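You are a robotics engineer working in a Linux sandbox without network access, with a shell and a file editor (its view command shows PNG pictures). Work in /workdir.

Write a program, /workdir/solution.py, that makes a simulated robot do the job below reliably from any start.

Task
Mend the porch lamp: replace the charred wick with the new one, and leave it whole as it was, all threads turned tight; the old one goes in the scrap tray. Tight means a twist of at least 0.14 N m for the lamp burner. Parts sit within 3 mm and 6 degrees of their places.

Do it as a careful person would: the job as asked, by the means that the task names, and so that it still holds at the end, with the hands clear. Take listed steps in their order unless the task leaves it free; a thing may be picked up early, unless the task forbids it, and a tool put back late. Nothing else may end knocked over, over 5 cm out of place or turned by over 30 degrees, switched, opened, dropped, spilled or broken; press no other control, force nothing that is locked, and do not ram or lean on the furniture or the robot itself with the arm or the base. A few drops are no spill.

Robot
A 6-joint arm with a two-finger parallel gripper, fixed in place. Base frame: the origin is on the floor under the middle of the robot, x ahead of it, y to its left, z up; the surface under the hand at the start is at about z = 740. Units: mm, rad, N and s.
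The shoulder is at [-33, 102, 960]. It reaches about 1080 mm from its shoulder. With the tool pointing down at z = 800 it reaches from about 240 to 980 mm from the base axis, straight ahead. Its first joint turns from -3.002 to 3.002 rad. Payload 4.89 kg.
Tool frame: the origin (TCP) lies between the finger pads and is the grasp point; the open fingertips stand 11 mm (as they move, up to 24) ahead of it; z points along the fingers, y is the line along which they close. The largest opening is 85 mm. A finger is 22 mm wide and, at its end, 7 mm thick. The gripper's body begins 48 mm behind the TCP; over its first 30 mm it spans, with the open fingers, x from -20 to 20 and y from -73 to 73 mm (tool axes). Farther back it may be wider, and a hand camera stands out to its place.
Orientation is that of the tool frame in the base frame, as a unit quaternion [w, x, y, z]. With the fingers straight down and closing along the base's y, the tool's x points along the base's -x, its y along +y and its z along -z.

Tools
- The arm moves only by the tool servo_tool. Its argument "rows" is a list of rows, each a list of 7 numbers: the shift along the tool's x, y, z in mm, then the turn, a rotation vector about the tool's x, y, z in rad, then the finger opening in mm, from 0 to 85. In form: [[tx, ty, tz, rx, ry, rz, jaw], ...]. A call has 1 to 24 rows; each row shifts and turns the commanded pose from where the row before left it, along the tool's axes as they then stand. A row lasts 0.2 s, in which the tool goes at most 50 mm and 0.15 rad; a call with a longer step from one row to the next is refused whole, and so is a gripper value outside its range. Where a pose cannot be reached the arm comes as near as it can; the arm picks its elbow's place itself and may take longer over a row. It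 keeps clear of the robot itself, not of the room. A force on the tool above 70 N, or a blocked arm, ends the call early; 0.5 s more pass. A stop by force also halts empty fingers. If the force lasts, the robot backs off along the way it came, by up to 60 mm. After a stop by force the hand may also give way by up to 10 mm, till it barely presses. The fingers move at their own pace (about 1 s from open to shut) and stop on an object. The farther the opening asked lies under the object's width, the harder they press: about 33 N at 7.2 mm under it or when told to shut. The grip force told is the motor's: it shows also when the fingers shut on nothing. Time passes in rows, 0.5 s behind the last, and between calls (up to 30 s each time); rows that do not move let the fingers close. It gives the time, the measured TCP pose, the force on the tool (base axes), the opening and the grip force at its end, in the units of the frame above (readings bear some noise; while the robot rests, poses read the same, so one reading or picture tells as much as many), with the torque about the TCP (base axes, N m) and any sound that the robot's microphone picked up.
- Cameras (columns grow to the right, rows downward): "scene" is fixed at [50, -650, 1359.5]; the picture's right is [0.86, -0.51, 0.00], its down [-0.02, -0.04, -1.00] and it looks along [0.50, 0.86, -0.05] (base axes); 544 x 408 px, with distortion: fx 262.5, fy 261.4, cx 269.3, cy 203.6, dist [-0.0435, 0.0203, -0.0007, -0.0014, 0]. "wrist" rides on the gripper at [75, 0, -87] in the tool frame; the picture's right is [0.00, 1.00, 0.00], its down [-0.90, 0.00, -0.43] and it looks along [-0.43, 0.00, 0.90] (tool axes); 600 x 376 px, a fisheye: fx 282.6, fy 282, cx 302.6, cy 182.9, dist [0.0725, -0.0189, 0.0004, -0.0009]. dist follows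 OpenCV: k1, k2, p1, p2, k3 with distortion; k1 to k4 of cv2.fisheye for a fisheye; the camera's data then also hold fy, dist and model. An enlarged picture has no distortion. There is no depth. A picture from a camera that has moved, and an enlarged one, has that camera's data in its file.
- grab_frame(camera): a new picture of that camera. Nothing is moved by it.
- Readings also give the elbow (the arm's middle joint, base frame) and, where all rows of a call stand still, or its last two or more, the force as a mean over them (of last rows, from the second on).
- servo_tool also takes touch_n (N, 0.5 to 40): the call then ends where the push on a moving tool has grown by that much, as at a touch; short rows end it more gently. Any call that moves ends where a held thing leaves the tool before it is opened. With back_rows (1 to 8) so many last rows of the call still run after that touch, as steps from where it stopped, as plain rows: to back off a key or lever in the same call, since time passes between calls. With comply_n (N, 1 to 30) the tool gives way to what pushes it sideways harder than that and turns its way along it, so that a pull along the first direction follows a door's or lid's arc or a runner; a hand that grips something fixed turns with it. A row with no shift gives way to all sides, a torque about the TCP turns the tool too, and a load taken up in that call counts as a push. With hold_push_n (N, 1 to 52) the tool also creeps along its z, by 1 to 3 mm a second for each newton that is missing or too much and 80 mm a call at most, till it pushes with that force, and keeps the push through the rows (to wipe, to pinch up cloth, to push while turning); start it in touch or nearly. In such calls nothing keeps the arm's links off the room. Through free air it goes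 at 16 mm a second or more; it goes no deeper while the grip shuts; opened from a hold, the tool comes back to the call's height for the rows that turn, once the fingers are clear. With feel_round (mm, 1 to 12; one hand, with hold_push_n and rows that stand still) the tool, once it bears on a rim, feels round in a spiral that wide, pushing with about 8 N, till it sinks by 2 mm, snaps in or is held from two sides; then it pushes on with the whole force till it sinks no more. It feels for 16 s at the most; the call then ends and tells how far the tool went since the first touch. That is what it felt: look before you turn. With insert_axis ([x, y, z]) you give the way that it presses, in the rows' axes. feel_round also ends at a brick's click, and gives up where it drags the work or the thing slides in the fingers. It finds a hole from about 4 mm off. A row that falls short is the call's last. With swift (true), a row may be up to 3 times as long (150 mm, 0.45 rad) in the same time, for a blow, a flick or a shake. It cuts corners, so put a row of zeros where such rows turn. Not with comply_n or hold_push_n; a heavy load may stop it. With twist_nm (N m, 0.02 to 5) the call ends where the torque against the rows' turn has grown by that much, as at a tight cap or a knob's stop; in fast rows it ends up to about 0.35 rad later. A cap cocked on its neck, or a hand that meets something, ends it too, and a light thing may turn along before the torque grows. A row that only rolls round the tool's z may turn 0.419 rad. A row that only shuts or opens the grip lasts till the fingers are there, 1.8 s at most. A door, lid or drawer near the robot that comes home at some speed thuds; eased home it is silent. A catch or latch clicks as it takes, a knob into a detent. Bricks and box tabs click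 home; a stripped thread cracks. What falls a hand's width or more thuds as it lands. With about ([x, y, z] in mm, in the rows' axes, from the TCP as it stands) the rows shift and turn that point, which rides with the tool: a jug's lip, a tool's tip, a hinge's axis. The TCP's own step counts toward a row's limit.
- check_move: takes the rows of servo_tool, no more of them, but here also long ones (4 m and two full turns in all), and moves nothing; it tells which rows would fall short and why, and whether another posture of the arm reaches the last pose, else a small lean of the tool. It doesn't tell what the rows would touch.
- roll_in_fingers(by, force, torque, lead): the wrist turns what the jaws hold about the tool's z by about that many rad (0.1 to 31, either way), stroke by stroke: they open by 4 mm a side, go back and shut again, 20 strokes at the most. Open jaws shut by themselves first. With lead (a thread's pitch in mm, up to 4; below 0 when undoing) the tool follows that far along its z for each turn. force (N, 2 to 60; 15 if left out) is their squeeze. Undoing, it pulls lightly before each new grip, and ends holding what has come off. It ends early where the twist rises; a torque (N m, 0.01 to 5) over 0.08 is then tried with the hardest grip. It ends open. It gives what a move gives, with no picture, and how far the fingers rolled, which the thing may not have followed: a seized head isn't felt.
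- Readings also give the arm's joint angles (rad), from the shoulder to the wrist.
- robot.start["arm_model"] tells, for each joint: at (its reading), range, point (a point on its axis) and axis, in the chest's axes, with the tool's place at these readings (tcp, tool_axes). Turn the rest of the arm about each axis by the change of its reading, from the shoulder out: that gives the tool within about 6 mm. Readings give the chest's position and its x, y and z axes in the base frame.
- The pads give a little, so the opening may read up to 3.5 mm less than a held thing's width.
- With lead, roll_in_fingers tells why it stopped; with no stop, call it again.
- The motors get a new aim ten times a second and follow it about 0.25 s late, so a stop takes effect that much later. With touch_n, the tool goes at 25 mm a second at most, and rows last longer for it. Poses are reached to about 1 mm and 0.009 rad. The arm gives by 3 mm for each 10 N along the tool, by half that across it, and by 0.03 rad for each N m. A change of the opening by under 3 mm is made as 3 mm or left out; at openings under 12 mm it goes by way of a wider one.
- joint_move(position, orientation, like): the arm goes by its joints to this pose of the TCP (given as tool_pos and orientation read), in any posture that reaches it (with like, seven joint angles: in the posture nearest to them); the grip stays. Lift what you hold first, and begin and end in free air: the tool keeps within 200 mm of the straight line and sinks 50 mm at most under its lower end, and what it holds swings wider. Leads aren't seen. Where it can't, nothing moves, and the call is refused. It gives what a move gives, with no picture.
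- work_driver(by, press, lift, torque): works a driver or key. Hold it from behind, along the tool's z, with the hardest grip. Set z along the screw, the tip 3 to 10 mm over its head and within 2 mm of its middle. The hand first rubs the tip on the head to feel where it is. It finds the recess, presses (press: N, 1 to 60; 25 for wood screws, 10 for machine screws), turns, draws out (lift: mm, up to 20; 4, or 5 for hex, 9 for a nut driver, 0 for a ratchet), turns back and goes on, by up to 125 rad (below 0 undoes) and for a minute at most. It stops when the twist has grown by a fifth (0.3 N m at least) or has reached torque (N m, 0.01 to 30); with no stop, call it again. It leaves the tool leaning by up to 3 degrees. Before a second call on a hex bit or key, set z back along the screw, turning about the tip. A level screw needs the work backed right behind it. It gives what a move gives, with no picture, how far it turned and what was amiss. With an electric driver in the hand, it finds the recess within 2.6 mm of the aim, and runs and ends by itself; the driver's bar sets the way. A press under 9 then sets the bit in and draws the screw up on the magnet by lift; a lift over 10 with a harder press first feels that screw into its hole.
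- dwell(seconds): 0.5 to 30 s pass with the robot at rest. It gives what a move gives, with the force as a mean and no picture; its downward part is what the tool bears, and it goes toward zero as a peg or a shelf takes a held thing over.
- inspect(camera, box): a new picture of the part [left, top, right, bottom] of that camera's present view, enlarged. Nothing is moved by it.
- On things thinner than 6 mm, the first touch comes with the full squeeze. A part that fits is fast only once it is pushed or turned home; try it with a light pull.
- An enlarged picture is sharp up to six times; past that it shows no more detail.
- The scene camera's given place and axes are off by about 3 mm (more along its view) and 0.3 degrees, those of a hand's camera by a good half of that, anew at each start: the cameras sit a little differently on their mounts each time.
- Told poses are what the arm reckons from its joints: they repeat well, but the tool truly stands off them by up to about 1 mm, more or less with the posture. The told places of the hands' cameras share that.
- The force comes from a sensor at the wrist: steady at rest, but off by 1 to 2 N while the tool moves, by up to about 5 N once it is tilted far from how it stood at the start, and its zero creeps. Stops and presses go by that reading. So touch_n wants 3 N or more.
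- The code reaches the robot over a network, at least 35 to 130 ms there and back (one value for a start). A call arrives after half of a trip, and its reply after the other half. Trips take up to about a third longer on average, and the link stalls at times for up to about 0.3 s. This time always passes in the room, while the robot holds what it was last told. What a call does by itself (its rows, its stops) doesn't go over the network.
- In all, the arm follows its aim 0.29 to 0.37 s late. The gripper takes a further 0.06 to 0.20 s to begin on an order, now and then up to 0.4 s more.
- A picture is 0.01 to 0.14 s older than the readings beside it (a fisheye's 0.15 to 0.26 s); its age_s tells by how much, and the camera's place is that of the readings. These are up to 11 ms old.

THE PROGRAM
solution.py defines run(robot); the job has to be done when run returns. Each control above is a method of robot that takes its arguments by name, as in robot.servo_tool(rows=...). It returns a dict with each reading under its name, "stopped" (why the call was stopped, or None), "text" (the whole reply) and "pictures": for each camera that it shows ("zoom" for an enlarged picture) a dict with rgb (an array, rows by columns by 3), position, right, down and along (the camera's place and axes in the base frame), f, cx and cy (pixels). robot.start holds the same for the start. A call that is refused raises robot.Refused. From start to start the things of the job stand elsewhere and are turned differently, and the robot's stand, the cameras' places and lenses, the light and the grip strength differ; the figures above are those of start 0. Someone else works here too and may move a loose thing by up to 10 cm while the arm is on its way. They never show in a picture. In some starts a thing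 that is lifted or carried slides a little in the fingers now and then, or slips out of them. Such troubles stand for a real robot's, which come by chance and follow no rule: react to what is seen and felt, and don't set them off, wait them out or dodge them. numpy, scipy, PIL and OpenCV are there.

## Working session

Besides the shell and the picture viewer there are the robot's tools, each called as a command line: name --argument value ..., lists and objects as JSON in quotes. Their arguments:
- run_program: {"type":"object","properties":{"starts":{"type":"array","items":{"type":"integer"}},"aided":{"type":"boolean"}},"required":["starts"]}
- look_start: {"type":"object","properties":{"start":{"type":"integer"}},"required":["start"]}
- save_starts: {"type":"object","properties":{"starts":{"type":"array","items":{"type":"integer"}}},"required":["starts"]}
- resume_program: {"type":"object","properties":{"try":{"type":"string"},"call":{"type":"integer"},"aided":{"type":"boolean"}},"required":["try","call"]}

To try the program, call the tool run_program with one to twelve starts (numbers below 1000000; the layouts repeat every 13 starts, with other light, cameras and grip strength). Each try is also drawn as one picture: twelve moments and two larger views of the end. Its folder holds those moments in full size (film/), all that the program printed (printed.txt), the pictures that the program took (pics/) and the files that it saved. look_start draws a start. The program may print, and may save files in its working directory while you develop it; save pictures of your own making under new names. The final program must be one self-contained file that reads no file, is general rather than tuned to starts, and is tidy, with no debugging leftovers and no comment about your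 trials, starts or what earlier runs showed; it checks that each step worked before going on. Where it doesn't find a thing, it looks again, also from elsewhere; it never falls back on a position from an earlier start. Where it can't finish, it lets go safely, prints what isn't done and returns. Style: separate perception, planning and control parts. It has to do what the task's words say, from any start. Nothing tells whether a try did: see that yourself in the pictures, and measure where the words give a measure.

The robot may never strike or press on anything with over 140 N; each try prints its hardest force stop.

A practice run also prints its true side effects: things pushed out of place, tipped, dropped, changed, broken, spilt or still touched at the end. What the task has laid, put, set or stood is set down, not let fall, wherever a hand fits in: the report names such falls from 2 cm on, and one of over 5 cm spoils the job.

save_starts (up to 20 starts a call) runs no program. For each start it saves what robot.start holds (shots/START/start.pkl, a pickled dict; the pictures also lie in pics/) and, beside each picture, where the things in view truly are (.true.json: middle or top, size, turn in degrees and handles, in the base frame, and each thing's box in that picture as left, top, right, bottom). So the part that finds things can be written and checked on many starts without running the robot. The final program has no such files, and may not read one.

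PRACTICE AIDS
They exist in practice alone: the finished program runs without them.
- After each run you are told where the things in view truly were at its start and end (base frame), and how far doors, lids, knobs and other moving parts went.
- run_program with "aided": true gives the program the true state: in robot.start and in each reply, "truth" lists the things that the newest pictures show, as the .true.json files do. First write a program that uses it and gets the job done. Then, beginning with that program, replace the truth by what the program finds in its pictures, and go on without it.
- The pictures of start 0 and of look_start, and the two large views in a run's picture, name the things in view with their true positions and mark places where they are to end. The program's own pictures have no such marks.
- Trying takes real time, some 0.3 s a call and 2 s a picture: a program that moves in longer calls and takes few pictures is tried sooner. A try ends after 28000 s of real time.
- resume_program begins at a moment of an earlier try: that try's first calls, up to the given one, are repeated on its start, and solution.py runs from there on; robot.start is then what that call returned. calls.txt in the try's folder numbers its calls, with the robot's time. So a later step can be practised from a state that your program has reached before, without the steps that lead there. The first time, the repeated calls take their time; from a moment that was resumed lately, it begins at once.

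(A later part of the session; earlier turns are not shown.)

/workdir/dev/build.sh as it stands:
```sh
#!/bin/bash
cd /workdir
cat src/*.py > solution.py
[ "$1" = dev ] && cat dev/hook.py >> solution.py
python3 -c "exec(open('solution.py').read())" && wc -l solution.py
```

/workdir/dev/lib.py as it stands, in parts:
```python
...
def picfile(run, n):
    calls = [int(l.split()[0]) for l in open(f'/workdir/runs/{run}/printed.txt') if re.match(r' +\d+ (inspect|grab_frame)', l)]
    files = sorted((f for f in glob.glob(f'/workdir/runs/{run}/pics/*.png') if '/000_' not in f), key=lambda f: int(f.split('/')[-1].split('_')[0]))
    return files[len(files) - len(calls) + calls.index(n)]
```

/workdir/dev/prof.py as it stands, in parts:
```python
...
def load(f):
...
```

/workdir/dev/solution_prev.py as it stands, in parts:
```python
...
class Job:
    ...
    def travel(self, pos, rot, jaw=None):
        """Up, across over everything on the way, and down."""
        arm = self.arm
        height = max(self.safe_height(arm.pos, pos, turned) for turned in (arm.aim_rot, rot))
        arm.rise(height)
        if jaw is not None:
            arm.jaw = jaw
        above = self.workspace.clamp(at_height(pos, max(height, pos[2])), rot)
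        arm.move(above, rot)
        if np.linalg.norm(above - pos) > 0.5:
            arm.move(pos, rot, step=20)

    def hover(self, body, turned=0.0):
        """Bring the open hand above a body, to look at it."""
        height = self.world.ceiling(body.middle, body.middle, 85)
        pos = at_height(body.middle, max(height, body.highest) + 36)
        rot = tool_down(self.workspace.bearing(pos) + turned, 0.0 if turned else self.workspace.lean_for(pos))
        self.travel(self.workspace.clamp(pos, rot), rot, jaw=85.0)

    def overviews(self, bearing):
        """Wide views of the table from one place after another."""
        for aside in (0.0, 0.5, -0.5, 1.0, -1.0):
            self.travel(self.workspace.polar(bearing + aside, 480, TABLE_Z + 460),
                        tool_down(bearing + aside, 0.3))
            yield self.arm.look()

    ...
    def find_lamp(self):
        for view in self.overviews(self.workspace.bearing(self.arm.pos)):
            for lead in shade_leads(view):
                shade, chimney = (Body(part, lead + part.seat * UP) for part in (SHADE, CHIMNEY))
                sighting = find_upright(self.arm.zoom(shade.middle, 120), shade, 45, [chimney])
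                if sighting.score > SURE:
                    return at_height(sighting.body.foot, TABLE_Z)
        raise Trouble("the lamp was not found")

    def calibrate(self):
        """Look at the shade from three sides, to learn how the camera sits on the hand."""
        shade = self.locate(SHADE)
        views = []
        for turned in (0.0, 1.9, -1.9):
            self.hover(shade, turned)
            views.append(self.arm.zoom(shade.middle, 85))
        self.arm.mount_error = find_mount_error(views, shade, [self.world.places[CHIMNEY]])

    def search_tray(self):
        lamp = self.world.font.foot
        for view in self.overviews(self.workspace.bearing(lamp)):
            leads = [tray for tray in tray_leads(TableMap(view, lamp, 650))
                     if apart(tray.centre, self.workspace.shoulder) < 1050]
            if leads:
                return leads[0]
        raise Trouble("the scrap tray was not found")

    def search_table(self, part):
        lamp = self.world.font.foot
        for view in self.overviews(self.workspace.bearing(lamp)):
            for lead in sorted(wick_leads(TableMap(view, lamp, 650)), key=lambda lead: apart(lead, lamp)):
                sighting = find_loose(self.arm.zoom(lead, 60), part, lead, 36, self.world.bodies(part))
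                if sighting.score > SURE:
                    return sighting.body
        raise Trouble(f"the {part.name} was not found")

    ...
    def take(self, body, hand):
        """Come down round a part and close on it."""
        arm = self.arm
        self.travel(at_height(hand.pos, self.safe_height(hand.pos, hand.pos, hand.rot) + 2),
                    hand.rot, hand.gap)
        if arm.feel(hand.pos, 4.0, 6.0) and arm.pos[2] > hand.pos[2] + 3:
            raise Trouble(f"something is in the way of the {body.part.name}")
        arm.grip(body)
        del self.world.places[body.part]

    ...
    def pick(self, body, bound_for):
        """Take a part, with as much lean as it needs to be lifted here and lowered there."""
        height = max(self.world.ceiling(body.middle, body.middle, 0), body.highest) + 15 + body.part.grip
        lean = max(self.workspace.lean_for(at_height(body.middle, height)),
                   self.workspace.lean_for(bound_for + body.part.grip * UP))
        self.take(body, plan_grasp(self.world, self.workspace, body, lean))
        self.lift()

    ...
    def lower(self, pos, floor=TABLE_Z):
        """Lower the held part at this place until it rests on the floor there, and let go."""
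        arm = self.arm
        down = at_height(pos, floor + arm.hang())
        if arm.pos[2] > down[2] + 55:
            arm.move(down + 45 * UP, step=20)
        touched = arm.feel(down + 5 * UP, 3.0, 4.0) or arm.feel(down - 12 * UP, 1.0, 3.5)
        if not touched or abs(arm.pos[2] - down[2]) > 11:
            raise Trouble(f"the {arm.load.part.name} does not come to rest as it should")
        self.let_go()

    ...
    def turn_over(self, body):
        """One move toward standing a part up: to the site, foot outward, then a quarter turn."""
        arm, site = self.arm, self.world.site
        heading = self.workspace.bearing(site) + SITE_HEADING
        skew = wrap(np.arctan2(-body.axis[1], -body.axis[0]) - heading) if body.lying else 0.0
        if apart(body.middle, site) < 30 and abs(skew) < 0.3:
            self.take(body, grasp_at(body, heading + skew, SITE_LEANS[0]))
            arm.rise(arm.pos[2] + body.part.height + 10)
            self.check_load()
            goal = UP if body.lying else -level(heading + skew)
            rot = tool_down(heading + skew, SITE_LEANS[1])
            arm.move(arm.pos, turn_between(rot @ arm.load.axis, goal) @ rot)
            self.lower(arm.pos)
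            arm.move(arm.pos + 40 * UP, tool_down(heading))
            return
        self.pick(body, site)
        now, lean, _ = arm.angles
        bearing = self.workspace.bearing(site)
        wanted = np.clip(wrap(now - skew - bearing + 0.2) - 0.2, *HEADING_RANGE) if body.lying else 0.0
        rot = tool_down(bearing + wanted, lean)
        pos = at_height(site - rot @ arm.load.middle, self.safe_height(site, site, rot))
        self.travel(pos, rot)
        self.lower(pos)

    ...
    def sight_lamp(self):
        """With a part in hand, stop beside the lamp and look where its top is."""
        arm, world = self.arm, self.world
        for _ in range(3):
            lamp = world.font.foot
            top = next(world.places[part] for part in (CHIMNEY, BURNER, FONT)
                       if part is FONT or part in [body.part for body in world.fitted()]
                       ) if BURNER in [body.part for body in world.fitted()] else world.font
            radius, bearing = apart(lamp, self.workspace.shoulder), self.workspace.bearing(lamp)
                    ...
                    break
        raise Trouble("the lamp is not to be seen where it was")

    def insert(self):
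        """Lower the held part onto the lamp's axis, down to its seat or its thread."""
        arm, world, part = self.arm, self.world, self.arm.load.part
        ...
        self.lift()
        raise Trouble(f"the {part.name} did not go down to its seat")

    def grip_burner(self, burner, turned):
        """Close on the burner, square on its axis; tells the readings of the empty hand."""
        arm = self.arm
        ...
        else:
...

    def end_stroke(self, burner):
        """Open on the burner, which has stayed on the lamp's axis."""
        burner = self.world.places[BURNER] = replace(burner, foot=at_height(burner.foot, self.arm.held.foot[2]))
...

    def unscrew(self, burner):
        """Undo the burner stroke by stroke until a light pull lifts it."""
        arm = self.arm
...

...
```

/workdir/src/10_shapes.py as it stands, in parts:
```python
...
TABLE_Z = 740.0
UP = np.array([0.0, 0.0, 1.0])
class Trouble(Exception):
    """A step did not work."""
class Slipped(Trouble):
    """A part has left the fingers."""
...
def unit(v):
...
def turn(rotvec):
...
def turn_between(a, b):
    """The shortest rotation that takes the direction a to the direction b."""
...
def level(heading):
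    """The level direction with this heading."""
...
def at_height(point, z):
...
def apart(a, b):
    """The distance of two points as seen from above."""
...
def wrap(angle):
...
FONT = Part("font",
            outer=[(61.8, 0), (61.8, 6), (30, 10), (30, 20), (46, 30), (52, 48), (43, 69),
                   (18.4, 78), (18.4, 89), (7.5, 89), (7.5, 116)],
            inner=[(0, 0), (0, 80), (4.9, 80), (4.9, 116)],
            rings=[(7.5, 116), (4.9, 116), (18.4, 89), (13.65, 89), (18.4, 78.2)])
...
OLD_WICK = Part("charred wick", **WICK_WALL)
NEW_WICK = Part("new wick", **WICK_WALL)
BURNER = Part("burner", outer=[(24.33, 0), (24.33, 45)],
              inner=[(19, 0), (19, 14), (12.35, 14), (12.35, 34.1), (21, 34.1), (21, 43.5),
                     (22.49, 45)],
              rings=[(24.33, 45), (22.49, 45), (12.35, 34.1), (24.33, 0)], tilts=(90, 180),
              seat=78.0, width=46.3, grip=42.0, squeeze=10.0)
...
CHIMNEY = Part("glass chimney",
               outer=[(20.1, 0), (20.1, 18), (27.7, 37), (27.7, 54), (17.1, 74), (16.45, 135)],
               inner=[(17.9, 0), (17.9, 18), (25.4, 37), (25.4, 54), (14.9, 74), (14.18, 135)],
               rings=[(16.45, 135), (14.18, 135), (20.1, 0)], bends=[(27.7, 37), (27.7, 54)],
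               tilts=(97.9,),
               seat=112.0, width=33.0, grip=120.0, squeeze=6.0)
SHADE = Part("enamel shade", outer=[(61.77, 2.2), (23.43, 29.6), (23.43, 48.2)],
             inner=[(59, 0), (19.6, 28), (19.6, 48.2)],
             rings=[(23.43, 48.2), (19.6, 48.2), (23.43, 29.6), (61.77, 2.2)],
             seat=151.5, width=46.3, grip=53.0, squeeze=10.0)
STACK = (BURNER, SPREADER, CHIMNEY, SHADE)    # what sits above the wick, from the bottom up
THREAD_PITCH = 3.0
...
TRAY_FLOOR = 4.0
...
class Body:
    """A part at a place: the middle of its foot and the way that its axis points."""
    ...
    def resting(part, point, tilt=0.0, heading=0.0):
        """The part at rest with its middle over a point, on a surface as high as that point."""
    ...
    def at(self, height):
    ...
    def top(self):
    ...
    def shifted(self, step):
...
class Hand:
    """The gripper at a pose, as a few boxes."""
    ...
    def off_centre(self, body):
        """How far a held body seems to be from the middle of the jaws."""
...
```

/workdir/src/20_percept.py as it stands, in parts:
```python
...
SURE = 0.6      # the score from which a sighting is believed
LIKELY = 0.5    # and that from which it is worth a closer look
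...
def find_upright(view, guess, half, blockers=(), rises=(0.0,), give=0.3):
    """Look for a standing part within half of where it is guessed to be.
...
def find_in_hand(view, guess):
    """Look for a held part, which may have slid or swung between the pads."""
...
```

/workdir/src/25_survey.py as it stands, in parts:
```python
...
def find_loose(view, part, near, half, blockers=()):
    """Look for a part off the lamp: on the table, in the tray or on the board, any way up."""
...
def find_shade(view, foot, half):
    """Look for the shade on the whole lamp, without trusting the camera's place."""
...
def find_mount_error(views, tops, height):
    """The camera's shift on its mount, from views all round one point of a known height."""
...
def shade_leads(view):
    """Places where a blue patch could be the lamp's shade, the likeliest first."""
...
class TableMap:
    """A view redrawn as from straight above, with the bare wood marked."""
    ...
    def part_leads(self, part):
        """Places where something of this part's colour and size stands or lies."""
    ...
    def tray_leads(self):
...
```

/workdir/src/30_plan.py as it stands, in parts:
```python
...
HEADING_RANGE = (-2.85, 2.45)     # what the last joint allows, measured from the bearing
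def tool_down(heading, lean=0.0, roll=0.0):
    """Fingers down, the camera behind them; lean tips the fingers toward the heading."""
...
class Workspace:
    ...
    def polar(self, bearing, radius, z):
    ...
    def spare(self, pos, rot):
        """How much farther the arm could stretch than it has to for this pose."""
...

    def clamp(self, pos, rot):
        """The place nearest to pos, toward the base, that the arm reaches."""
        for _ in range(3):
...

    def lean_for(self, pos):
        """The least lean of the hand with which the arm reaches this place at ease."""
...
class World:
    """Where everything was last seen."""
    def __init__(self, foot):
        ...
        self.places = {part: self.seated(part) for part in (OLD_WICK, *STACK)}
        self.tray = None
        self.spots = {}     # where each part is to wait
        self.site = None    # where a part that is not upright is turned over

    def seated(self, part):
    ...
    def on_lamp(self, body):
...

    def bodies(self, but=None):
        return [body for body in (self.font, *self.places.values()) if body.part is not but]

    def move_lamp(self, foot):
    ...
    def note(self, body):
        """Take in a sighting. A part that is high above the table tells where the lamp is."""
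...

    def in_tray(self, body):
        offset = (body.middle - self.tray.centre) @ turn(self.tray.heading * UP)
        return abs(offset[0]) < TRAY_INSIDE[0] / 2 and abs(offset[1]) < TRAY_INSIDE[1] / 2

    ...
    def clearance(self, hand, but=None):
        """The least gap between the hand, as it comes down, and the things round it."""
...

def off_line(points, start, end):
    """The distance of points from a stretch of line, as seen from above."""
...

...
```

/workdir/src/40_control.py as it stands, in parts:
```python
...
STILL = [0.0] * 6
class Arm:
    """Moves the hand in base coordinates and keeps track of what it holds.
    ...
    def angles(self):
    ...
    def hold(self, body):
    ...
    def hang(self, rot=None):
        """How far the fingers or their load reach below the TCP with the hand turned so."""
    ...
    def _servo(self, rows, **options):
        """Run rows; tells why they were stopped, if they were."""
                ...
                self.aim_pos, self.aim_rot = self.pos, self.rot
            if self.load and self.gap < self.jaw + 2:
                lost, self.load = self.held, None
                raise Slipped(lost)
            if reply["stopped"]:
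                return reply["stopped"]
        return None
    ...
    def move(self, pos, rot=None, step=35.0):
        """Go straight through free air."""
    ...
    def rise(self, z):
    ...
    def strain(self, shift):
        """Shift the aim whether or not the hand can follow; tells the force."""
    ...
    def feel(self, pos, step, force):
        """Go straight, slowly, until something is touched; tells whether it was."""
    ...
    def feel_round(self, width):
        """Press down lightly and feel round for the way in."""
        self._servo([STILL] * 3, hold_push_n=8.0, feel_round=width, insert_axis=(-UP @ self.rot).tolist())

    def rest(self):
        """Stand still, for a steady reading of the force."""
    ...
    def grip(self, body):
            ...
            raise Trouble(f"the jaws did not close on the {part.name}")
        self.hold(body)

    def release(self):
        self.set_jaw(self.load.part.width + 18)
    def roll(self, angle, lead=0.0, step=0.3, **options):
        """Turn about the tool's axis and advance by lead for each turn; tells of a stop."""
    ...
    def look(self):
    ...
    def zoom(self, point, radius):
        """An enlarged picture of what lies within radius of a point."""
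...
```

```bash
cd /workdir && python3 - <<'E'
def sub(path, old, new, count=1):
    s = open(path).read(); assert old in s, (path, old); open(path, 'w').write(s.replace(old, new, count))
p = 'src/30_plan.py'
s = open(p).read()
s = s[:s.index('def off_line')]
open(p, 'w').write(s + '''def off_line(point, start, end):
    """The distance of a point from a stretch of line, as seen from above; for arrays too."""
    way, offset = (end - start)[..., :2], (point - start)[..., :2]
    share = np.clip((offset * way).sum(axis=-1) / ((way * way).sum(axis=-1) + 1e-9), 0, 1)
    return np.linalg.norm(offset - share[..., None] * way, axis=-1)


class Layout:
    """Chooses free places on the table: spots for parts to wait, and a site to turn them over.

    At the site the hand lies nearly level, so it needs a free lane.
    """

    LANE_HEADING = 0.35    # measured from the bearing

    def __init__(self, table, world, workspace):
        self.world = world
        points, room = table.points[::4, ::4].reshape(-1, 3), table.room()[::4, ::4].ravel()
        points = points * [1, 1, 0] + TABLE_Z * UP
        outward = (points - workspace.shoulder) * [1, 1, 0]
        radius = np.linalg.norm(outward, axis=1)
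        from_lamp = np.linalg.norm(points - world.font.foot, axis=1)
        usable = (radius > 430) & (radius < 760) & (from_lamp > 170) & (room > 50)
        if not usable.any():
            raise Trouble("no free place on the table")
        self.points, self.room, self.radius = points[usable], room[usable], radius[usable]
        ahead = unit(outward[usable]) @ turn(self.LANE_HEADING * UP).T
        self.lanes = np.array([self.points - 110 * ahead, self.points + 260 * ahead])
        self.taken = []    # places that turned out not to be free
        self.site = None
        self.turning_site()

    def _gaps(self, start, end, but):
        """From each stretch of line, the gap to the lamp and the least gap to anything."""
        gaps = [off_line(body.middle, start, end) - body.spread for body in self.world.bodies(but)]
        gaps += [off_line(place, start, end) - 40 for place in self.taken]
        return gaps[0], np.min(gaps, axis=0)

    def turning_site(self, part=None):
        to_lamp, to_any = self._gaps(*self.lanes, part)
        merit = (np.minimum(self.room, 100) + np.minimum(to_lamp, 220) + 3 * np.minimum(to_any, 80)
                 - 0.5 * abs(self.radius - 540) - 0.05 * to_lamp)
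        if self.site is not None:
            merit[self.site] += 25
        self.site = int(merit.argmax())
        return self.points[self.site]

    def spot(self):
        to_lamp, to_any = self._gaps(self.points, self.points, None)
        to_lane = off_line(self.points, *self.lanes[:, self.site])
        merit = (np.minimum(self.room, 110) + 2 * np.minimum(to_any, 120)
                 + np.minimum(to_lane, 160) - 0.1 * to_lamp)
        return self.points[merit.argmax()]


def grasp_at(body, heading, lean):
    """The hand, still open, where it takes a standing or lying part."""
    part, rot = body.part, tool_down(heading, lean)
    if body.upright:
        contact, depth = body.at(part.grip - 12 + 11 * np.sin(abs(lean))), 12.0
    else:
        contact = body.at(part.grip - 17)
        tips = Hand(contact, rot, part.width).lowest
        depth = max((body.lowest + 2 - tips) / np.cos(lean), 0.0)
    return Hand(contact - depth * rot[:, 2], rot, part.width + 22)


def plan_grasp(world, workspace, body, lean):
    """Of the headings that the part allows, take one that keeps the hand clear of other things."""
    bearing = workspace.bearing(body.middle)
    if body.lying:
        along = np.arctan2(body.axis[1], body.axis[0]) - bearing
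        turns = [wrap(along), wrap(along + np.pi)]
    else:
        turns = np.linspace(-1.8, 1.8, 13)
    hands = {turned: grasp_at(body, bearing + turned, lean * np.sign(np.cos(turned)))
             for turned in turns if HEADING_RANGE[0] < turned < HEADING_RANGE[1]}

    def merit(turned):
        hand = hands[turned]
        return (min(world.clearance(hand, body.part), 25) - 8 * abs(turned)
                + min(workspace.spare(hand.pos + 50 * UP, hand.rot), 0))

    return hands[max(hands, key=merit)]


def resting_pose(load, point, heading):
    """The pose of the hand in which its load (a body in tool axes) would rest at a point.

    Of the tilts at which the part can rest, the one that leaves the hand most upright is taken.
    """
    rot = tool_down(heading)
    axis = rot @ load.axis
    tilt = min((0.0, *load.part.tilts), key=lambda tilt: abs(tilt - np.arccos(axis[2].clip(-1, 1))))
    goal = Body.resting(load.part, point, tilt, np.arctan2(axis[1], axis[0]))
    rot = turn_between(axis, goal.axis) @ rot
    return goal.foot - rot @ load.foot, rot
''')
sub(p, '''        self.tray = None
        self.spots = {}     # where each part is to wait
        self.site = None    # where a part that is not upright is turned over
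''', '''        self.tray = None
''')
sub(p, '''    def bodies(self, but=None):
''', '''    def landmark(self):
        """The highest thing on the lamp that shows its axis well."""
        fitted = {body.part: body for body in self.fitted()}
        return fitted.get(CHIMNEY) or fitted.get(BURNER) or self.font

    def bodies(self, but=None):
''')
sub(p, '''    def in_tray(self, body):
''', '''    def note_slip(self, body):
        """Guess where a part has fallen: back onto the lamp, or onto the table below it."""
        over_lamp = apart(body.middle, self.font.foot) < 25
        self.places[body.part] = (self.seated(body.part) if over_lamp
                                  else Body(body.part, at_height(body.middle, TABLE_Z)))

    def is_another(self, body):
        """Is this where some other part is known to be?"""
        return any(np.linalg.norm(other.middle - body.middle) < 20
                   for other in self.bodies(body.part) if not self.on_lamp(body))

    def in_tray(self, body):
''')
sub(p, '''    def clamp(self, pos, rot):
''', '''    def covers(self, point):
        return 300 < apart(point, self.shoulder) < 1020

    def clamp(self, pos, rot):
''')

p = 'src/40_control.py'
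sub(p, '''            if self.load and self.gap < self.jaw + 2:
                lost, self.load = self.held, None
                raise Slipped(lost)
''', '''            if self.load and self.gap < self.jaw + 2:
                lost = self.held
                self.release()
                raise Slipped(lost)
''')
sub(p, '''        self.hold(body)

    def release''', '''        self.hold(body.shifted(-self.hand.off_centre(body) * self.rot[:, 1]))

    def release''')
sub(p, '''        self._servo([STILL] * 3, hold_push_n=8.0, feel_round=width, insert_axis=(-UP @ self.rot).tolist())
''', '''        self._servo([STILL] * 3, hold_push_n=8.0, feel_round=width,
                    insert_axis=(-UP @ self.rot).tolist())
''')
E
cat > src/50_job.py <<'E'


# ======================================================================================
# The job
# ======================================================================================

STROKE = np.radians(300)    # a whole number of the burner's flats
TIGHT = 0.24                # N m at the wrist, of which the thread's friction takes a little


class Job:
    def __init__(self, robot):
        self.arm = Arm(robot)
        self.workspace = self.arm.workspace
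        self.setbacks = (Trouble, robot.Refused)
        self.world = None
        self.layout = None

    # ---- getting about ----

    def safe_height(self, start, end, rot):
        ceiling = self.world.ceiling(start, end, 85) if self.world else TABLE_Z + 270
        return ceiling + 10 + self.arm.hang(rot)

    def travel(self, pos, rot, jaw=None):
        """Up, across over everything on the way, and down."""
        arm = self.arm
        height = max(self.safe_height(arm.pos, pos, turned) for turned in (arm.aim_rot, rot))
        arm.rise(height)
        if jaw is not None:
            arm.jaw = jaw
        above = self.workspace.clamp(at_height(pos, max(height, pos[2])), rot)
        arm.move(above, rot)
        if np.linalg.norm(above - pos) > 0.5:
            arm.move(pos, rot, step=20)

    def go_above(self, pos, turned=0.0, jaw=None):
        """Bring the hand, pointing down, as near to a place as it reaches."""
        lean = 0.0 if turned else self.workspace.lean_for(pos)
        rot = tool_down(self.workspace.bearing(pos) + turned, lean)
        self.travel(self.workspace.clamp(pos, rot), rot, jaw)

    def hover(self, body, turned=0.0):
        """Bring the open hand above a body, to look at it."""
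        height = max(self.world.ceiling(body.middle, body.middle, 85), body.highest)
        self.go_above(at_height(body.middle, height + 36), turned, jaw=85.0)

    def overviews(self, toward):
        """Wide views of the table from one place after another."""
        bearing = self.workspace.bearing(toward)
        for aside, radius, lean in ((0, 495, 0.3), (0.4, 495, 0.3), (0, 560, 0.0), (-0.4, 495, 0.3)):
            self.travel(self.workspace.polar(bearing + aside, radius, TABLE_Z + 455),
                        tool_down(bearing + aside, lean))
            yield self.arm.look()

    # ---- finding things ----

    def survey(self):
        """Find the lamp, the tray, the new wick and the free part of the table."""
        self.world = None
        self.world = world = World(self.find_lamp())
        self.calibrate()
        lamp = world.font.foot
        table = TableMap(next(self.overviews(lamp)), lamp, 650)
        world.tray = self.search_tray()
        wick = next(self.search_table(NEW_WICK, lamp), None)
        if wick is None:
            raise Trouble("the new wick was not found")
        world.note(wick)
        self.layout = Layout(table, world, self.workspace)
        return True

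    def find_lamp(self):
        for view in self.overviews(self.arm.pos):
            for lead in filter(self.workspace.covers, shade_leads(view)):
                sighting = find_shade(self.arm.zoom(lead + SHADE.seat * UP, 120), lead, 45)
                if sighting.score > SURE:
                    return at_height(sighting.body.foot, TABLE_Z)
        raise Trouble("the lamp was not found")

    def calibrate(self):
        """Look at the shade from three sides, to learn how the camera sits on the hand."""
        world, views, tops = self.world, [], []
        for turned in (0.0, 1.9, -1.9):
            shade = world.places[SHADE]
            self.hover(shade, turned)
            views.append(self.arm.zoom(shade.middle, 85 if turned else 100))
            sighting = find_shade(views[-1], shade.foot, 18 if turned else 36)
            if sighting.score < SURE:
                raise Trouble("the lamp is not where it was")
            tops.append(sighting.body.top)
            if not turned:
                world.move_lamp(sighting.body.foot)
        self.arm.mount_error = find_mount_error(views, tops, shade.top[2])

    def search_tray(self):
        lamp = self.world.font.foot
        for view in self.overviews(lamp):
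            for tray in TableMap(view, lamp, 650).tray_leads():
                if self.workspace.covers(tray.centre):
                    return tray
        raise Trouble("the scrap tray was not found")

    def sight_tray(self):
        """Look from close by where the tray is now."""
        arm, centre = self.arm, self.world.tray.centre
        self.go_above(centre + 220 * UP)
        leads = TableMap(arm.look(), centre, 220, [arm.held] if arm.load else []).tray_leads()
        self.world.tray = leads[0] if leads else self.search_tray()

    def search_table(self, part, near):
        """What might be this part, in one wide view after another."""
        world, lamp = self.world, self.world.font.foot
        for view in self.overviews(lamp):
            leads = TableMap(view, lamp, 650, world.bodies(part)).part_leads(part)
            leads = sorted(filter(self.workspace.covers, leads), key=lambda lead: apart(lead, near))
            sightings = []
            for lead in (*leads[:5], world.tray.centre):
                sightings.append(self.recognise(Body(part, lead), 36))
                if sightings[-1].score > 0.75:
                    break
            for sighting in sorted(sightings, key=lambda sighting: -sighting.score)[:2]:
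                if sighting.score > LIKELY:
                    yield sighting.body

    def recognise(self, guess, half):
        """Look, from where the hand is, for a part within half of where it is guessed to be."""
        part, world = guess.part, self.world
        view = self.arm.zoom(guess.middle, max(part.radius, 0.35 * part.height) + half + 5)
        blockers = [body for body in world.bodies(part) if apart(body.middle, guess.middle) < 200]
        if self.arm.load:
            blockers.append(self.arm.held)
        if part is FONT:
            return find_upright(view, guess, half, blockers)
        if world.on_lamp(guess):
            rises = np.arange(0, 11, 2.0) if part is BURNER and half < 40 else (0.0,)
            return find_upright(view, world.seated(part), half, blockers, rises)
        sighting = find_loose(view, part, guess.middle, half, blockers)
        return replace(sighting, support=0.0) if world.is_another(sighting.body) else sighting

    def guesses(self, last):
        """Where a part may be: where it was, near there, or anywhere on the table."""
        yield last
        sighting = self.recognise(last, 126)
        if sighting.score > LIKELY:
            yield sighting.body
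        yield from self.search_table(last.part, last.middle)

    def locate(self, part):
        """Go and look from close by where a part is now."""
        last = self.world.places[part]
        for guess in self.guesses(last):
            self.world.note(guess)
            self.hover(guess)
            sighting = self.recognise(guess, 18)
            if sighting.score > SURE:
                self.world.note(sighting.body)
                return sighting.body
            self.world.note(last)
        raise Trouble(f"the {part.name} was not found")

    def check_load(self):
        """Look how the held part sits between the pads; tells whether that was seen."""
        held = self.arm.held
        view = self.arm.zoom(held.middle, max(held.part.radius, 0.35 * held.part.height) + 22)
        sighting = find_in_hand(view, held)
        if sighting.score > SURE:
            self.arm.hold(sighting.body)
        return sighting.score > SURE

    # ---- taking and setting down ----

    def reach_round(self, body, hand):
        """Come down with the open fingers on both sides of a part."""
        above = at_height(hand.pos, self.safe_height(hand.pos, hand.pos, hand.rot) + 2)
        self.travel(self.workspace.clamp(above, hand.rot), hand.rot, hand.gap)
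        if self.arm.feel(hand.pos, 4.0, 6.0) and self.arm.pos[2] > hand.pos[2] + 3:
            raise Trouble(f"something is in the way of the {body.part.name}")

    def lift(self):
        """Raise the held part clear of what it stood on; put it back if it sticks or slides."""
        arm, part = self.arm, self.arm.load.part
        self.world.places.pop(part, None)
        floor, bite = arm.held.lowest, arm.hand.bite(arm.held)
        ceiling = self.world.ceiling(arm.pos, arm.pos, 0)
        for _ in range(3):
            clear = at_height(arm.pos, ceiling + 10 + arm.hang())
            if clear[2] > arm.pos[2] + 1 and arm.feel(clear, 4.0, 9.0):
                break
            self.check_load()
            if arm.hand.bite(arm.held) < 0.4 * bite:
                break
            if arm.held.lowest > ceiling + 5:
                return
        self.lower(floor)
        raise Trouble(f"the {part.name} could not be lifted")

    def pick(self, body, *bound_for):
        """Take a part, with as much lean as it needs to be lifted here and lowered there."""
        height = max(self.world.ceiling(body.middle, body.middle, 0), body.highest) + 15
        lean = max(self.workspace.lean_for(place + body.part.grip * UP)
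                   for place in (at_height(body.middle, height), *bound_for))
        self.reach_round(body, plan_grasp(self.world, self.workspace, body, lean))
        self.arm.grip(body)
        self.lift()

    def let_go(self):
        arm = self.arm
        body = self.world.places[arm.load.part] = arm.held
        arm.release()
        arm.rise(body.highest + 10 + arm.hang())

    def lower(self, floor):
        """Lower the held part straight down until it rests at that height, and let go."""
        arm = self.arm
        down = at_height(arm.aim_pos, floor + arm.hang())
        if arm.pos[2] > down[2] + 55:
            arm.move(down + 45 * UP, step=20)
        touched = arm.pos[2] > down[2] + 8 and arm.feel(down + 5 * UP, 3.0, 4.0)
        if not (touched or arm.feel(down - 12 * UP, 1.0, 3.5)) or arm.pos[2] > down[2] + 14:
            self.layout.taken.append(arm.held.middle)
            raise Trouble(f"the {arm.load.part.name} does not come to rest as it should")
        self.let_go()

    def set_down(self, spot, heading=None):
        """Carry the held part to a spot and set it down there."""
        arm = self.arm
        heading = self.workspace.bearing(spot) if heading is None else heading
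        above = at_height(spot, self.world.ceiling(spot, spot, 85) + 20)
        self.travel(*resting_pose(arm.load, above, heading))
        if self.check_load():    # the jaws centre what they hold, so any offset is the camera's
            arm.mount_error = arm.mount_error - [0.7 * arm.hand.off_centre(arm.held), 0.0, 0.0]
        arm.move(*resting_pose(arm.load, above, heading))
        self.lower(spot[2])

    def free_hand(self):
        """Be rid of what a failed try has left in the hand."""
        if self.arm.load and self.arm.load.part in self.world.places:    # not lifted yet
            self.arm.release()
        elif self.arm.load:
            self.set_down(self.layout.spot())

    def turn_over(self, body):
        """One move toward standing a part up: to the site, foot outward, then a quarter turn."""
        site = self.layout.turning_site(body.part)
        bearing = self.workspace.bearing(site)
        lane = bearing + Layout.LANE_HEADING
        skew = wrap(np.arctan2(-body.axis[1], -body.axis[0]) - lane) if body.lying else 0.0
        if apart(body.middle, site) < 40 and abs(skew) < 0.3:
            self.quarter_turn(body, lane + skew)
        else:
            self.pick(body)
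            middle = np.mean(HEADING_RANGE)
            turned = middle + wrap(self.arm.angles[0] - skew - bearing - middle) if skew else 0.0
            self.set_down(site, bearing + np.clip(turned, *HEADING_RANGE))

    def quarter_turn(self, body, heading):
        """Take a part with the fingers leaning out, and set it down with them leaning in."""
        arm = self.arm
        self.reach_round(body, grasp_at(body, heading, np.pi / 6))
        arm.grip(body)
        self.lift()
        arm.rise(TABLE_Z + body.part.height + 25)
        rot = tool_down(heading, -np.pi / 3)
        goal = UP if body.lying else -level(heading)
        arm.move(arm.pos, turn_between(rot @ arm.load.axis, goal) @ rot)
        self.lower(TABLE_Z)
        arm.move(arm.pos + 40 * UP, tool_down(heading))

    # ---- at the lamp ----

    def over_lamp(self, gap):
        lamp = self.world.font.foot
        return at_height(lamp, self.world.ceiling(lamp, lamp, 0) + gap)

    def sight_lamp(self):
        """With a part in hand, stop beside the lamp and look where its top is."""
        arm, world = self.arm, self.world
        for _ in range(3):
            above = self.over_lamp(14)
            radius, bearing = apart(above, self.workspace.shoulder), self.workspace.bearing(above)
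            aside = (arm.load.part.radius + 50) / radius
            beside = self.workspace.polar(bearing - aside, radius, above[2])
            self.travel(*resting_pose(arm.load, beside, bearing))
            for half in (12, 126):
                sighting = self.recognise(world.landmark(), half)
                if sighting.score > SURE:
                    world.move_lamp(sighting.body.foot)
                    if half < 20:
                        return
                    break
        raise Trouble("the lamp is not to be seen where it was")

    def insert(self):
        """Lower the held part onto the lamp's axis, down to its seat or its thread."""
        arm, part = self.arm, self.arm.load.part
        self.sight_lamp()
        entry, seat = self.over_lamp(9), self.world.seated(part).foot[2]
        for _ in range(2):
            self.check_load()
            arm.move(*resting_pose(arm.load, entry, self.workspace.bearing(entry)), step=20)
        bottom = arm.aim_pos[2] + seat - entry[2] - 8
        allowed = 4 * THREAD_PITCH + 1.5 if part is BURNER else 2.5
        for _ in range(3):
            if not arm.feel(at_height(arm.aim_pos, bottom), 2.0 if part is SHADE else 1.2, 5.0):
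                break
            if -4 < arm.held.foot[2] - seat < allowed:
                return self.let_go()
            arm.feel_round(2.5)
        self.lift()
        raise Trouble(f"the {part.name} did not go down to its seat")

    def grip_burner(self, burner, turned):
        """Close on the burner, square on its axis; tells the readings of the empty hand."""
        arm = self.arm
        hand = grasp_at(burner, self.workspace.bearing(burner.foot) + turned, 0.0)
        if np.linalg.norm(hand.pos - arm.pos) > 8:
            self.reach_round(burner, hand)
        else:
            arm.roll(arm.angles[0] - self.workspace.angles(hand.pos, hand.rot)[0], step=0.4)
        arm.move(hand.pos, hand.rot)
        free = arm.rest(), arm.twist
        arm.grip(burner)
        return free

    def end_stroke(self, burner):
        """Open on the burner, which has stayed on the lamp's axis."""
        burner = Body(BURNER, at_height(burner.foot, self.arm.held.foot[2]))
        self.world.places[BURNER] = burner
        self.arm.release()
        return burner

    def unscrew(self, burner):
        """Undo the burner stroke by stroke until a light pull lifts it."""
        arm = self.arm
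        for _ in range(8):
            free_force, _ = self.grip_burner(burner, HEADING_RANGE[0] + 0.03)
            if arm.roll(-STROKE, THREAD_PITCH, twist_nm=1.0):
                raise Trouble("the burner does not turn")
            start = arm.aim_pos
            if all((free_force - arm.strain(1.2 * UP))[2] < 3.5 for _ in range(4)):
                return self.lift()
            arm.strain(start - arm.aim_pos)
            burner = self.end_stroke(burner)
        raise Trouble("the burner does not come off its thread")

    def tighten(self, burner):
        """Run the burner down its thread and pull it tight; if it binds, take it off again."""
        arm = self.arm
        last_heading = self.workspace.bearing(burner.foot) + HEADING_RANGE[0]
        for _ in range(9):
            _, free_twist = self.grip_burner(burner, HEADING_RANGE[0] + 0.03 + STROKE)
            stopped = arm.roll(STROKE, step=0.22, hold_push_n=5.0, twist_nm=0.12)
            twist = 0.0
            while stopped and twist < TIGHT and arm.angles[0] > last_heading:
                arm.roll(0.05, THREAD_PITCH)
                twist = abs(arm.twist - free_twist)
            burner = self.end_stroke(burner)
            if twist >= TIGHT:
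                if burner.foot[2] < self.world.seated(BURNER).foot[2] + 3:
                    return
                self.unscrew(burner)
                break
        raise Trouble("the burner did not run down its thread")

    # ---- the steps: each one looks, acts if need be, and tells whether it found the work done ----

    def take_off(self, part):
        body = self.locate(part)
        if not self.world.on_lamp(body):
            return True
        if part is BURNER:
            self.unscrew(body)
        else:
            self.pick(body)
        self.set_down(self.layout.spot())
        return False

    def scrap(self, part):
        world = self.world
        body = self.locate(part)
        if not world.on_lamp(body):
            self.sight_tray()
            if world.in_tray(body):
                return True
            body = self.locate(part)
        self.pick(body, world.tray.centre + 50 * UP)
        self.sight_tray()
        self.set_down(world.tray.centre + TRAY_FLOOR * UP)
        return False

    def put_on(self, part):
        body = self.locate(part)
        if self.world.on_lamp(body):
            if part is BURNER:
                self.tighten(body)
            return True
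        if body.upright:
            self.pick(body, self.over_lamp(20))
            self.insert()
        else:
            self.turn_over(body)
        return False

    def persist(self, step, *parts):
        """Repeat a step until a look shows it done; tells whether it came to that."""
        failures = 0
        for _ in range(16):
            try:
                self.free_hand()
                if step(*parts):
                    return True
            except self.setbacks as setback:
                print(f"Setback: {setback}.")
                if isinstance(setback, Slipped):
                    self.world.note_slip(setback.body)
                failures += 1
                if failures == 6:
                    break
        return False

    def withdraw(self):
        """Empty the hand and take it clear of the table."""
        self.free_hand()
        bearing = self.workspace.bearing(self.arm.pos)
        self.go_above(self.workspace.polar(bearing, 520, TABLE_Z + 400))
        return True


def run(robot):
    job = Job(robot)
    steps = [("find the lamp, the new wick and the scrap tray", job.survey)]
    steps += [(f"take off the {part.name}", job.take_off, part) for part in STACK[::-1]]
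    steps += [("put the charred wick in the scrap tray", job.scrap, OLD_WICK)]
    steps += [(f"fit the {part.name}", job.put_on, part) for part in (NEW_WICK, *STACK)]
    while steps and job.persist(*steps[0][1:]):
        steps.pop(0)
    job.persist(job.withdraw)
    if steps:
        print("Not done: " + "; ".join(step[0] for step in steps) + ".")
    else:
        print("The lamp is mended.")
E
cat > dev/hook.py <<'E'


# ---------------- DEV HOOK ----------------
import pickle as _pk, time as _tm, traceback as _tb, builtins as _bi
np.set_printoptions(precision=2, suppress=True, linewidth=200)
_run = run
_LOG = []
_F = open('log.txt', 'w')
def _log(*a): _bi.print(*a, file=_F, flush=True)
def print(*a): _log(*a); _bi.print(f'[{_S.n}]', *a)
_JOB = None
_INJECT = {}
class _Spy:
    def __init__(s, r): s.r = r; s.start = r.start; s.Refused = r.Refused; s.n = 0; s.truth = None; s.inject = None
    def __getattr__(s, name):
        def call(**kw):
            if s.inject and name == 'servo_tool':
                o = s.inject(s, kw)
                if o: return o
            return s.raw(name, **kw)
        return call
    def raw(s, name, **kw):
        o = getattr(s.r, name)(**kw); s.n += 1
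        if name == 'servo_tool':
            rows = np.array(kw['rows']); opt = {k: v for k, v in kw.items() if k != 'rows'}
            _log(f"   {s.n:3d} t{o['time']:.0f} n{len(rows)} d{rows[:, :3].sum(0).round(1)} r{rows[:, 5].sum():.2f} j{rows[-1, 6]:.0f} {opt or ''} -> {o['tool_pos']} F{o.get('mean force', o['wrist_force'])} Mz{o['moment'][2]} g{o['finger_gap']}/{o['gripper_force']} {(o['stopped'] or '')[:60]}",
                 *[l for l in o['text'].split('\n') if 'sound' in l or 'out of reach' in l])
        else:
            s.truth = o.get('truth'); _log(f"   {s.n:3d} {name} {kw.get('box', '')}")
        return o
def _wrap(name):
    f = globals()[name]
    def g(view, *a, **k):
        t = _tm.process_time(); r = f(view, *a, **k)
        if isinstance(r, Sighting):
            b = r.body; tr = [x for x in (_S.truth or []) if x['name'] in (b.part.name, 'lamp ' + b.part.name)]
            slide = ''
            if name == 'find_in_hand':
                d = (b.foot - a[0].foot) @ view.hand.rot; sw = np.linalg.norm(np.cross(b.axis, a[0].axis))
                slide = f"tool {((b.foot - view.hand.pos) @ view.hand.rot)} moved {d} swing {sw:.3f}"
                if np.linalg.norm(d) > 3.5 or sw > .04 or r.score < .7: print(f'SLIDE? {b.part.name} {slide} sup {r.support:.2f}')
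            _log(f"  * {name} {b.part.name} mid {b.middle} foot_z {b.foot[2]:.1f} ax {b.axis.round(3).tolist()} sup {r.support:.2f} view {r.in_view:.2f} ({_tm.process_time() - t:.1f}s)",
                  slide, f"TRUE {tr[0]['centre']} yaw {tr[0]['yaw']} tilt {tr[0]['tilt']}" if tr else '')
            _LOG.append(dict(n=_S.n, fn=name, pic={k: v for k, v in view.picture.items() if k != 'rgb'}, hand=(view.hand.pos, view.hand.rot, view.hand.gap), mount=view.mount_error, part=b.part.name, foot=b.foot, axis=b.axis, sup=r.support, in_view=r.in_view, truth=_S.truth,
                             guess=(a[0].foot, a[0].axis) if isinstance(a[0], Body) else None))
        else: _log('  *', name, r if not isinstance(r, Body) else r.axis)
        return r
    globals()[name] = g
for _n in ('find_upright', 'find_fallen', 'find_in_hand', 'find_mount_error', 'foot_first'): _wrap(_n)
def _trace(name):
    f = getattr(Job, name)
    def g(self, *a, **k):
        global _JOB
        _JOB = self
        _log('#', name, *[x.name if isinstance(x, Part) else x.part.name if isinstance(x, Body) else x if isinstance(x, np.ndarray) else '' for x in a]); r = f(self, *a, **k)
        if name == 'sight_tray': _log('  * tray', self.world.tray.centre, self.world.tray.length, self.world.tray.breadth, [x['centre'] for x in (_S.truth or []) if x['name'] == 'scrap tray'])
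        return r
    setattr(Job, name, g)
for _n in ('take_off', 'scrap', 'put_on', 'pick', 'set_down', 'turn_over', 'quarter_turn', 'insert', 'unscrew', 'tighten', 'search_table', 'search_tray', 'sight_tray', 'calibrate'): _trace(_n)
_look = Arm.look
def _look2(self):
    v = _look(self)
    _LOG.append(dict(n=_S.n, fn='look', pic={k: x for k, x in v.picture.items() if k != 'rgb'}, hand=(v.hand.pos, v.hand.rot, v.hand.gap), mount=v.mount_error, sup=0, truth=_S.truth,
                     bodies=[(b.part.name, b.foot, b.axis) for b in _JOB.world.bodies()] if _JOB and _JOB.world else []))
    return v
Arm.look = _look2
def _setup(s): pass
def run(robot):
    global _S
    _S = _Spy(robot); _setup(_S)
    try: _run(_S)
    except Exception: print(_tb.format_exc())
    _pk.dump(_LOG, open('log.pkl', 'wb'))
E
sed -i 's#printed.txt#log.txt#' dev/lib.py; for r in runs/*/; do [ -f $r/log.txt ] || cp $r/printed.txt $r/log.txt 2>/dev/null; done
dev/build.sh dev
```

```text
1579 solution.py
```

run_program --starts '[3,2]' --aided true

```text
start 3: the program ran to its end; ended at 430 s after 377 calls; force stops 0; side effects: none; picture: runs/014_start3/film.png
truly, at the start (base frame, mm): lamp font middle [664.0, 507.0, 798.0], turned 11.0 degrees; new wick middle [386.0, 732.0, 761.0], turned 93.0 degrees; glass chimney middle [664.0, 507.0, 920.0], turned 11.0 degrees; enamel shade middle [664.0, 507.0, 916.0], turned 11.0 degrees; lamp burner middle [664.0, 507.0, 841.0], turned 11.0 degrees; charred wick middle [664.0, 507.0, 839.0], turned 11.0 degrees; scrap tray inside top [734.0, 311.0, 744.0], turned -24.0 degrees; scrap tray middle [734.0, 311.0, 752.0], turned -24.0 degrees
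truly, at the end (base frame, mm): lamp font middle [664.0, 507.0, 798.0], turned 11.0 degrees; new wick middle [386.0, 732.0, 761.0], turned 93.0 degrees; flame spreader middle [664.0, 507.0, 858.0], turned 11.0 degrees; glass chimney middle [664.0, 507.0, 920.0], turned 11.0 degrees; enamel shade middle [511.0, 608.0, 769.0], turned 25.0 degrees; lamp burner middle [664.0, 507.0, 841.0], turned 11.0 degrees; charred wick middle [664.0, 507.0, 839.0], turned 11.0 degrees; scrap tray inside top [734.0, 311.0, 744.0], turned -24.0 degrees
truly, parts that move: cake box left back ear turns from 90 (shut) to 0 (open) degrees: 0 at the start, 0 to 0 on the way, 0 at the end; cake box left lid wing turns from 90 (shut) to 0 (open) degrees: 0 at the start, 0 to 0 on the way, 0 at the end; cake box left side turns from 90 (shut) to 0 (open) degrees: 0 at the start, 0 to 0 on the way, 0 at the end
[100] Setback: the enamel shade was not found.
[154] Setback: the enamel shade was not found.
[209] Setback: the enamel shade was not found.
[265] Setback: the enamel shade was not found.
[319] Setback: the enamel shade was not found.
[376] Setback: the enamel shade was not found.
[377] Not done: take off the enamel shade; take off the glass chimney; take off the flame spreader; take off the burner; put the charred wick in the scrap tray; fit the new wick; fit the burner; fit the flame spreader; fit the glass chimney; fit the enamel shade.

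start 2: the program ran to its end; ended at 628 s after 373 calls; force stops 0; side effects: none; picture: runs/014_start2/film.png
truly, at the start (base frame, mm): lamp font middle [627.0, 632.0, 798.0], turned -31.0 degrees; new wick middle [319.0, 856.0, 761.0], turned -68.0 degrees; glass chimney middle [627.0, 632.0, 920.0], turned -31.0 degrees; enamel shade middle [627.0, 632.0, 916.0], turned -31.0 degrees; lamp burner middle [627.0, 632.0, 841.0], turned -31.0 degrees; scrap tray inside top [785.0, 519.0, 744.0], turned -21.0 degrees
truly, at the end (base frame, mm): lamp font middle [628.0, 632.0, 798.0], turned -31.0 degrees; flame spreader middle [627.0, 632.0, 858.0], turned -30.0 degrees; glass chimney middle [627.0, 632.0, 920.0], turned -31.0 degrees; enamel shade middle [627.0, 632.0, 916.0], turned -36.0 degrees; lamp burner middle [628.0, 632.0, 841.0], turned -42.0 degrees; charred wick middle [787.0, 521.0, 765.0], turned -44.0 degrees; scrap tray inside top [785.0, 519.0, 744.0], turned -21.0 degrees
truly, parts that move: cake box left side turns from 90 (shut) to 0 (open) degrees: 0 at the start, 0 to 0 on the way, 0 at the end
[142] SLIDE? burner tool [ 0.65  2.36 42.45] moved [1.51 2.22 0.73] swing 0.043 sup 0.56
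[344] Setback: the enamel shade slipped out of the fingers.
[373] The lamp is mended.
```

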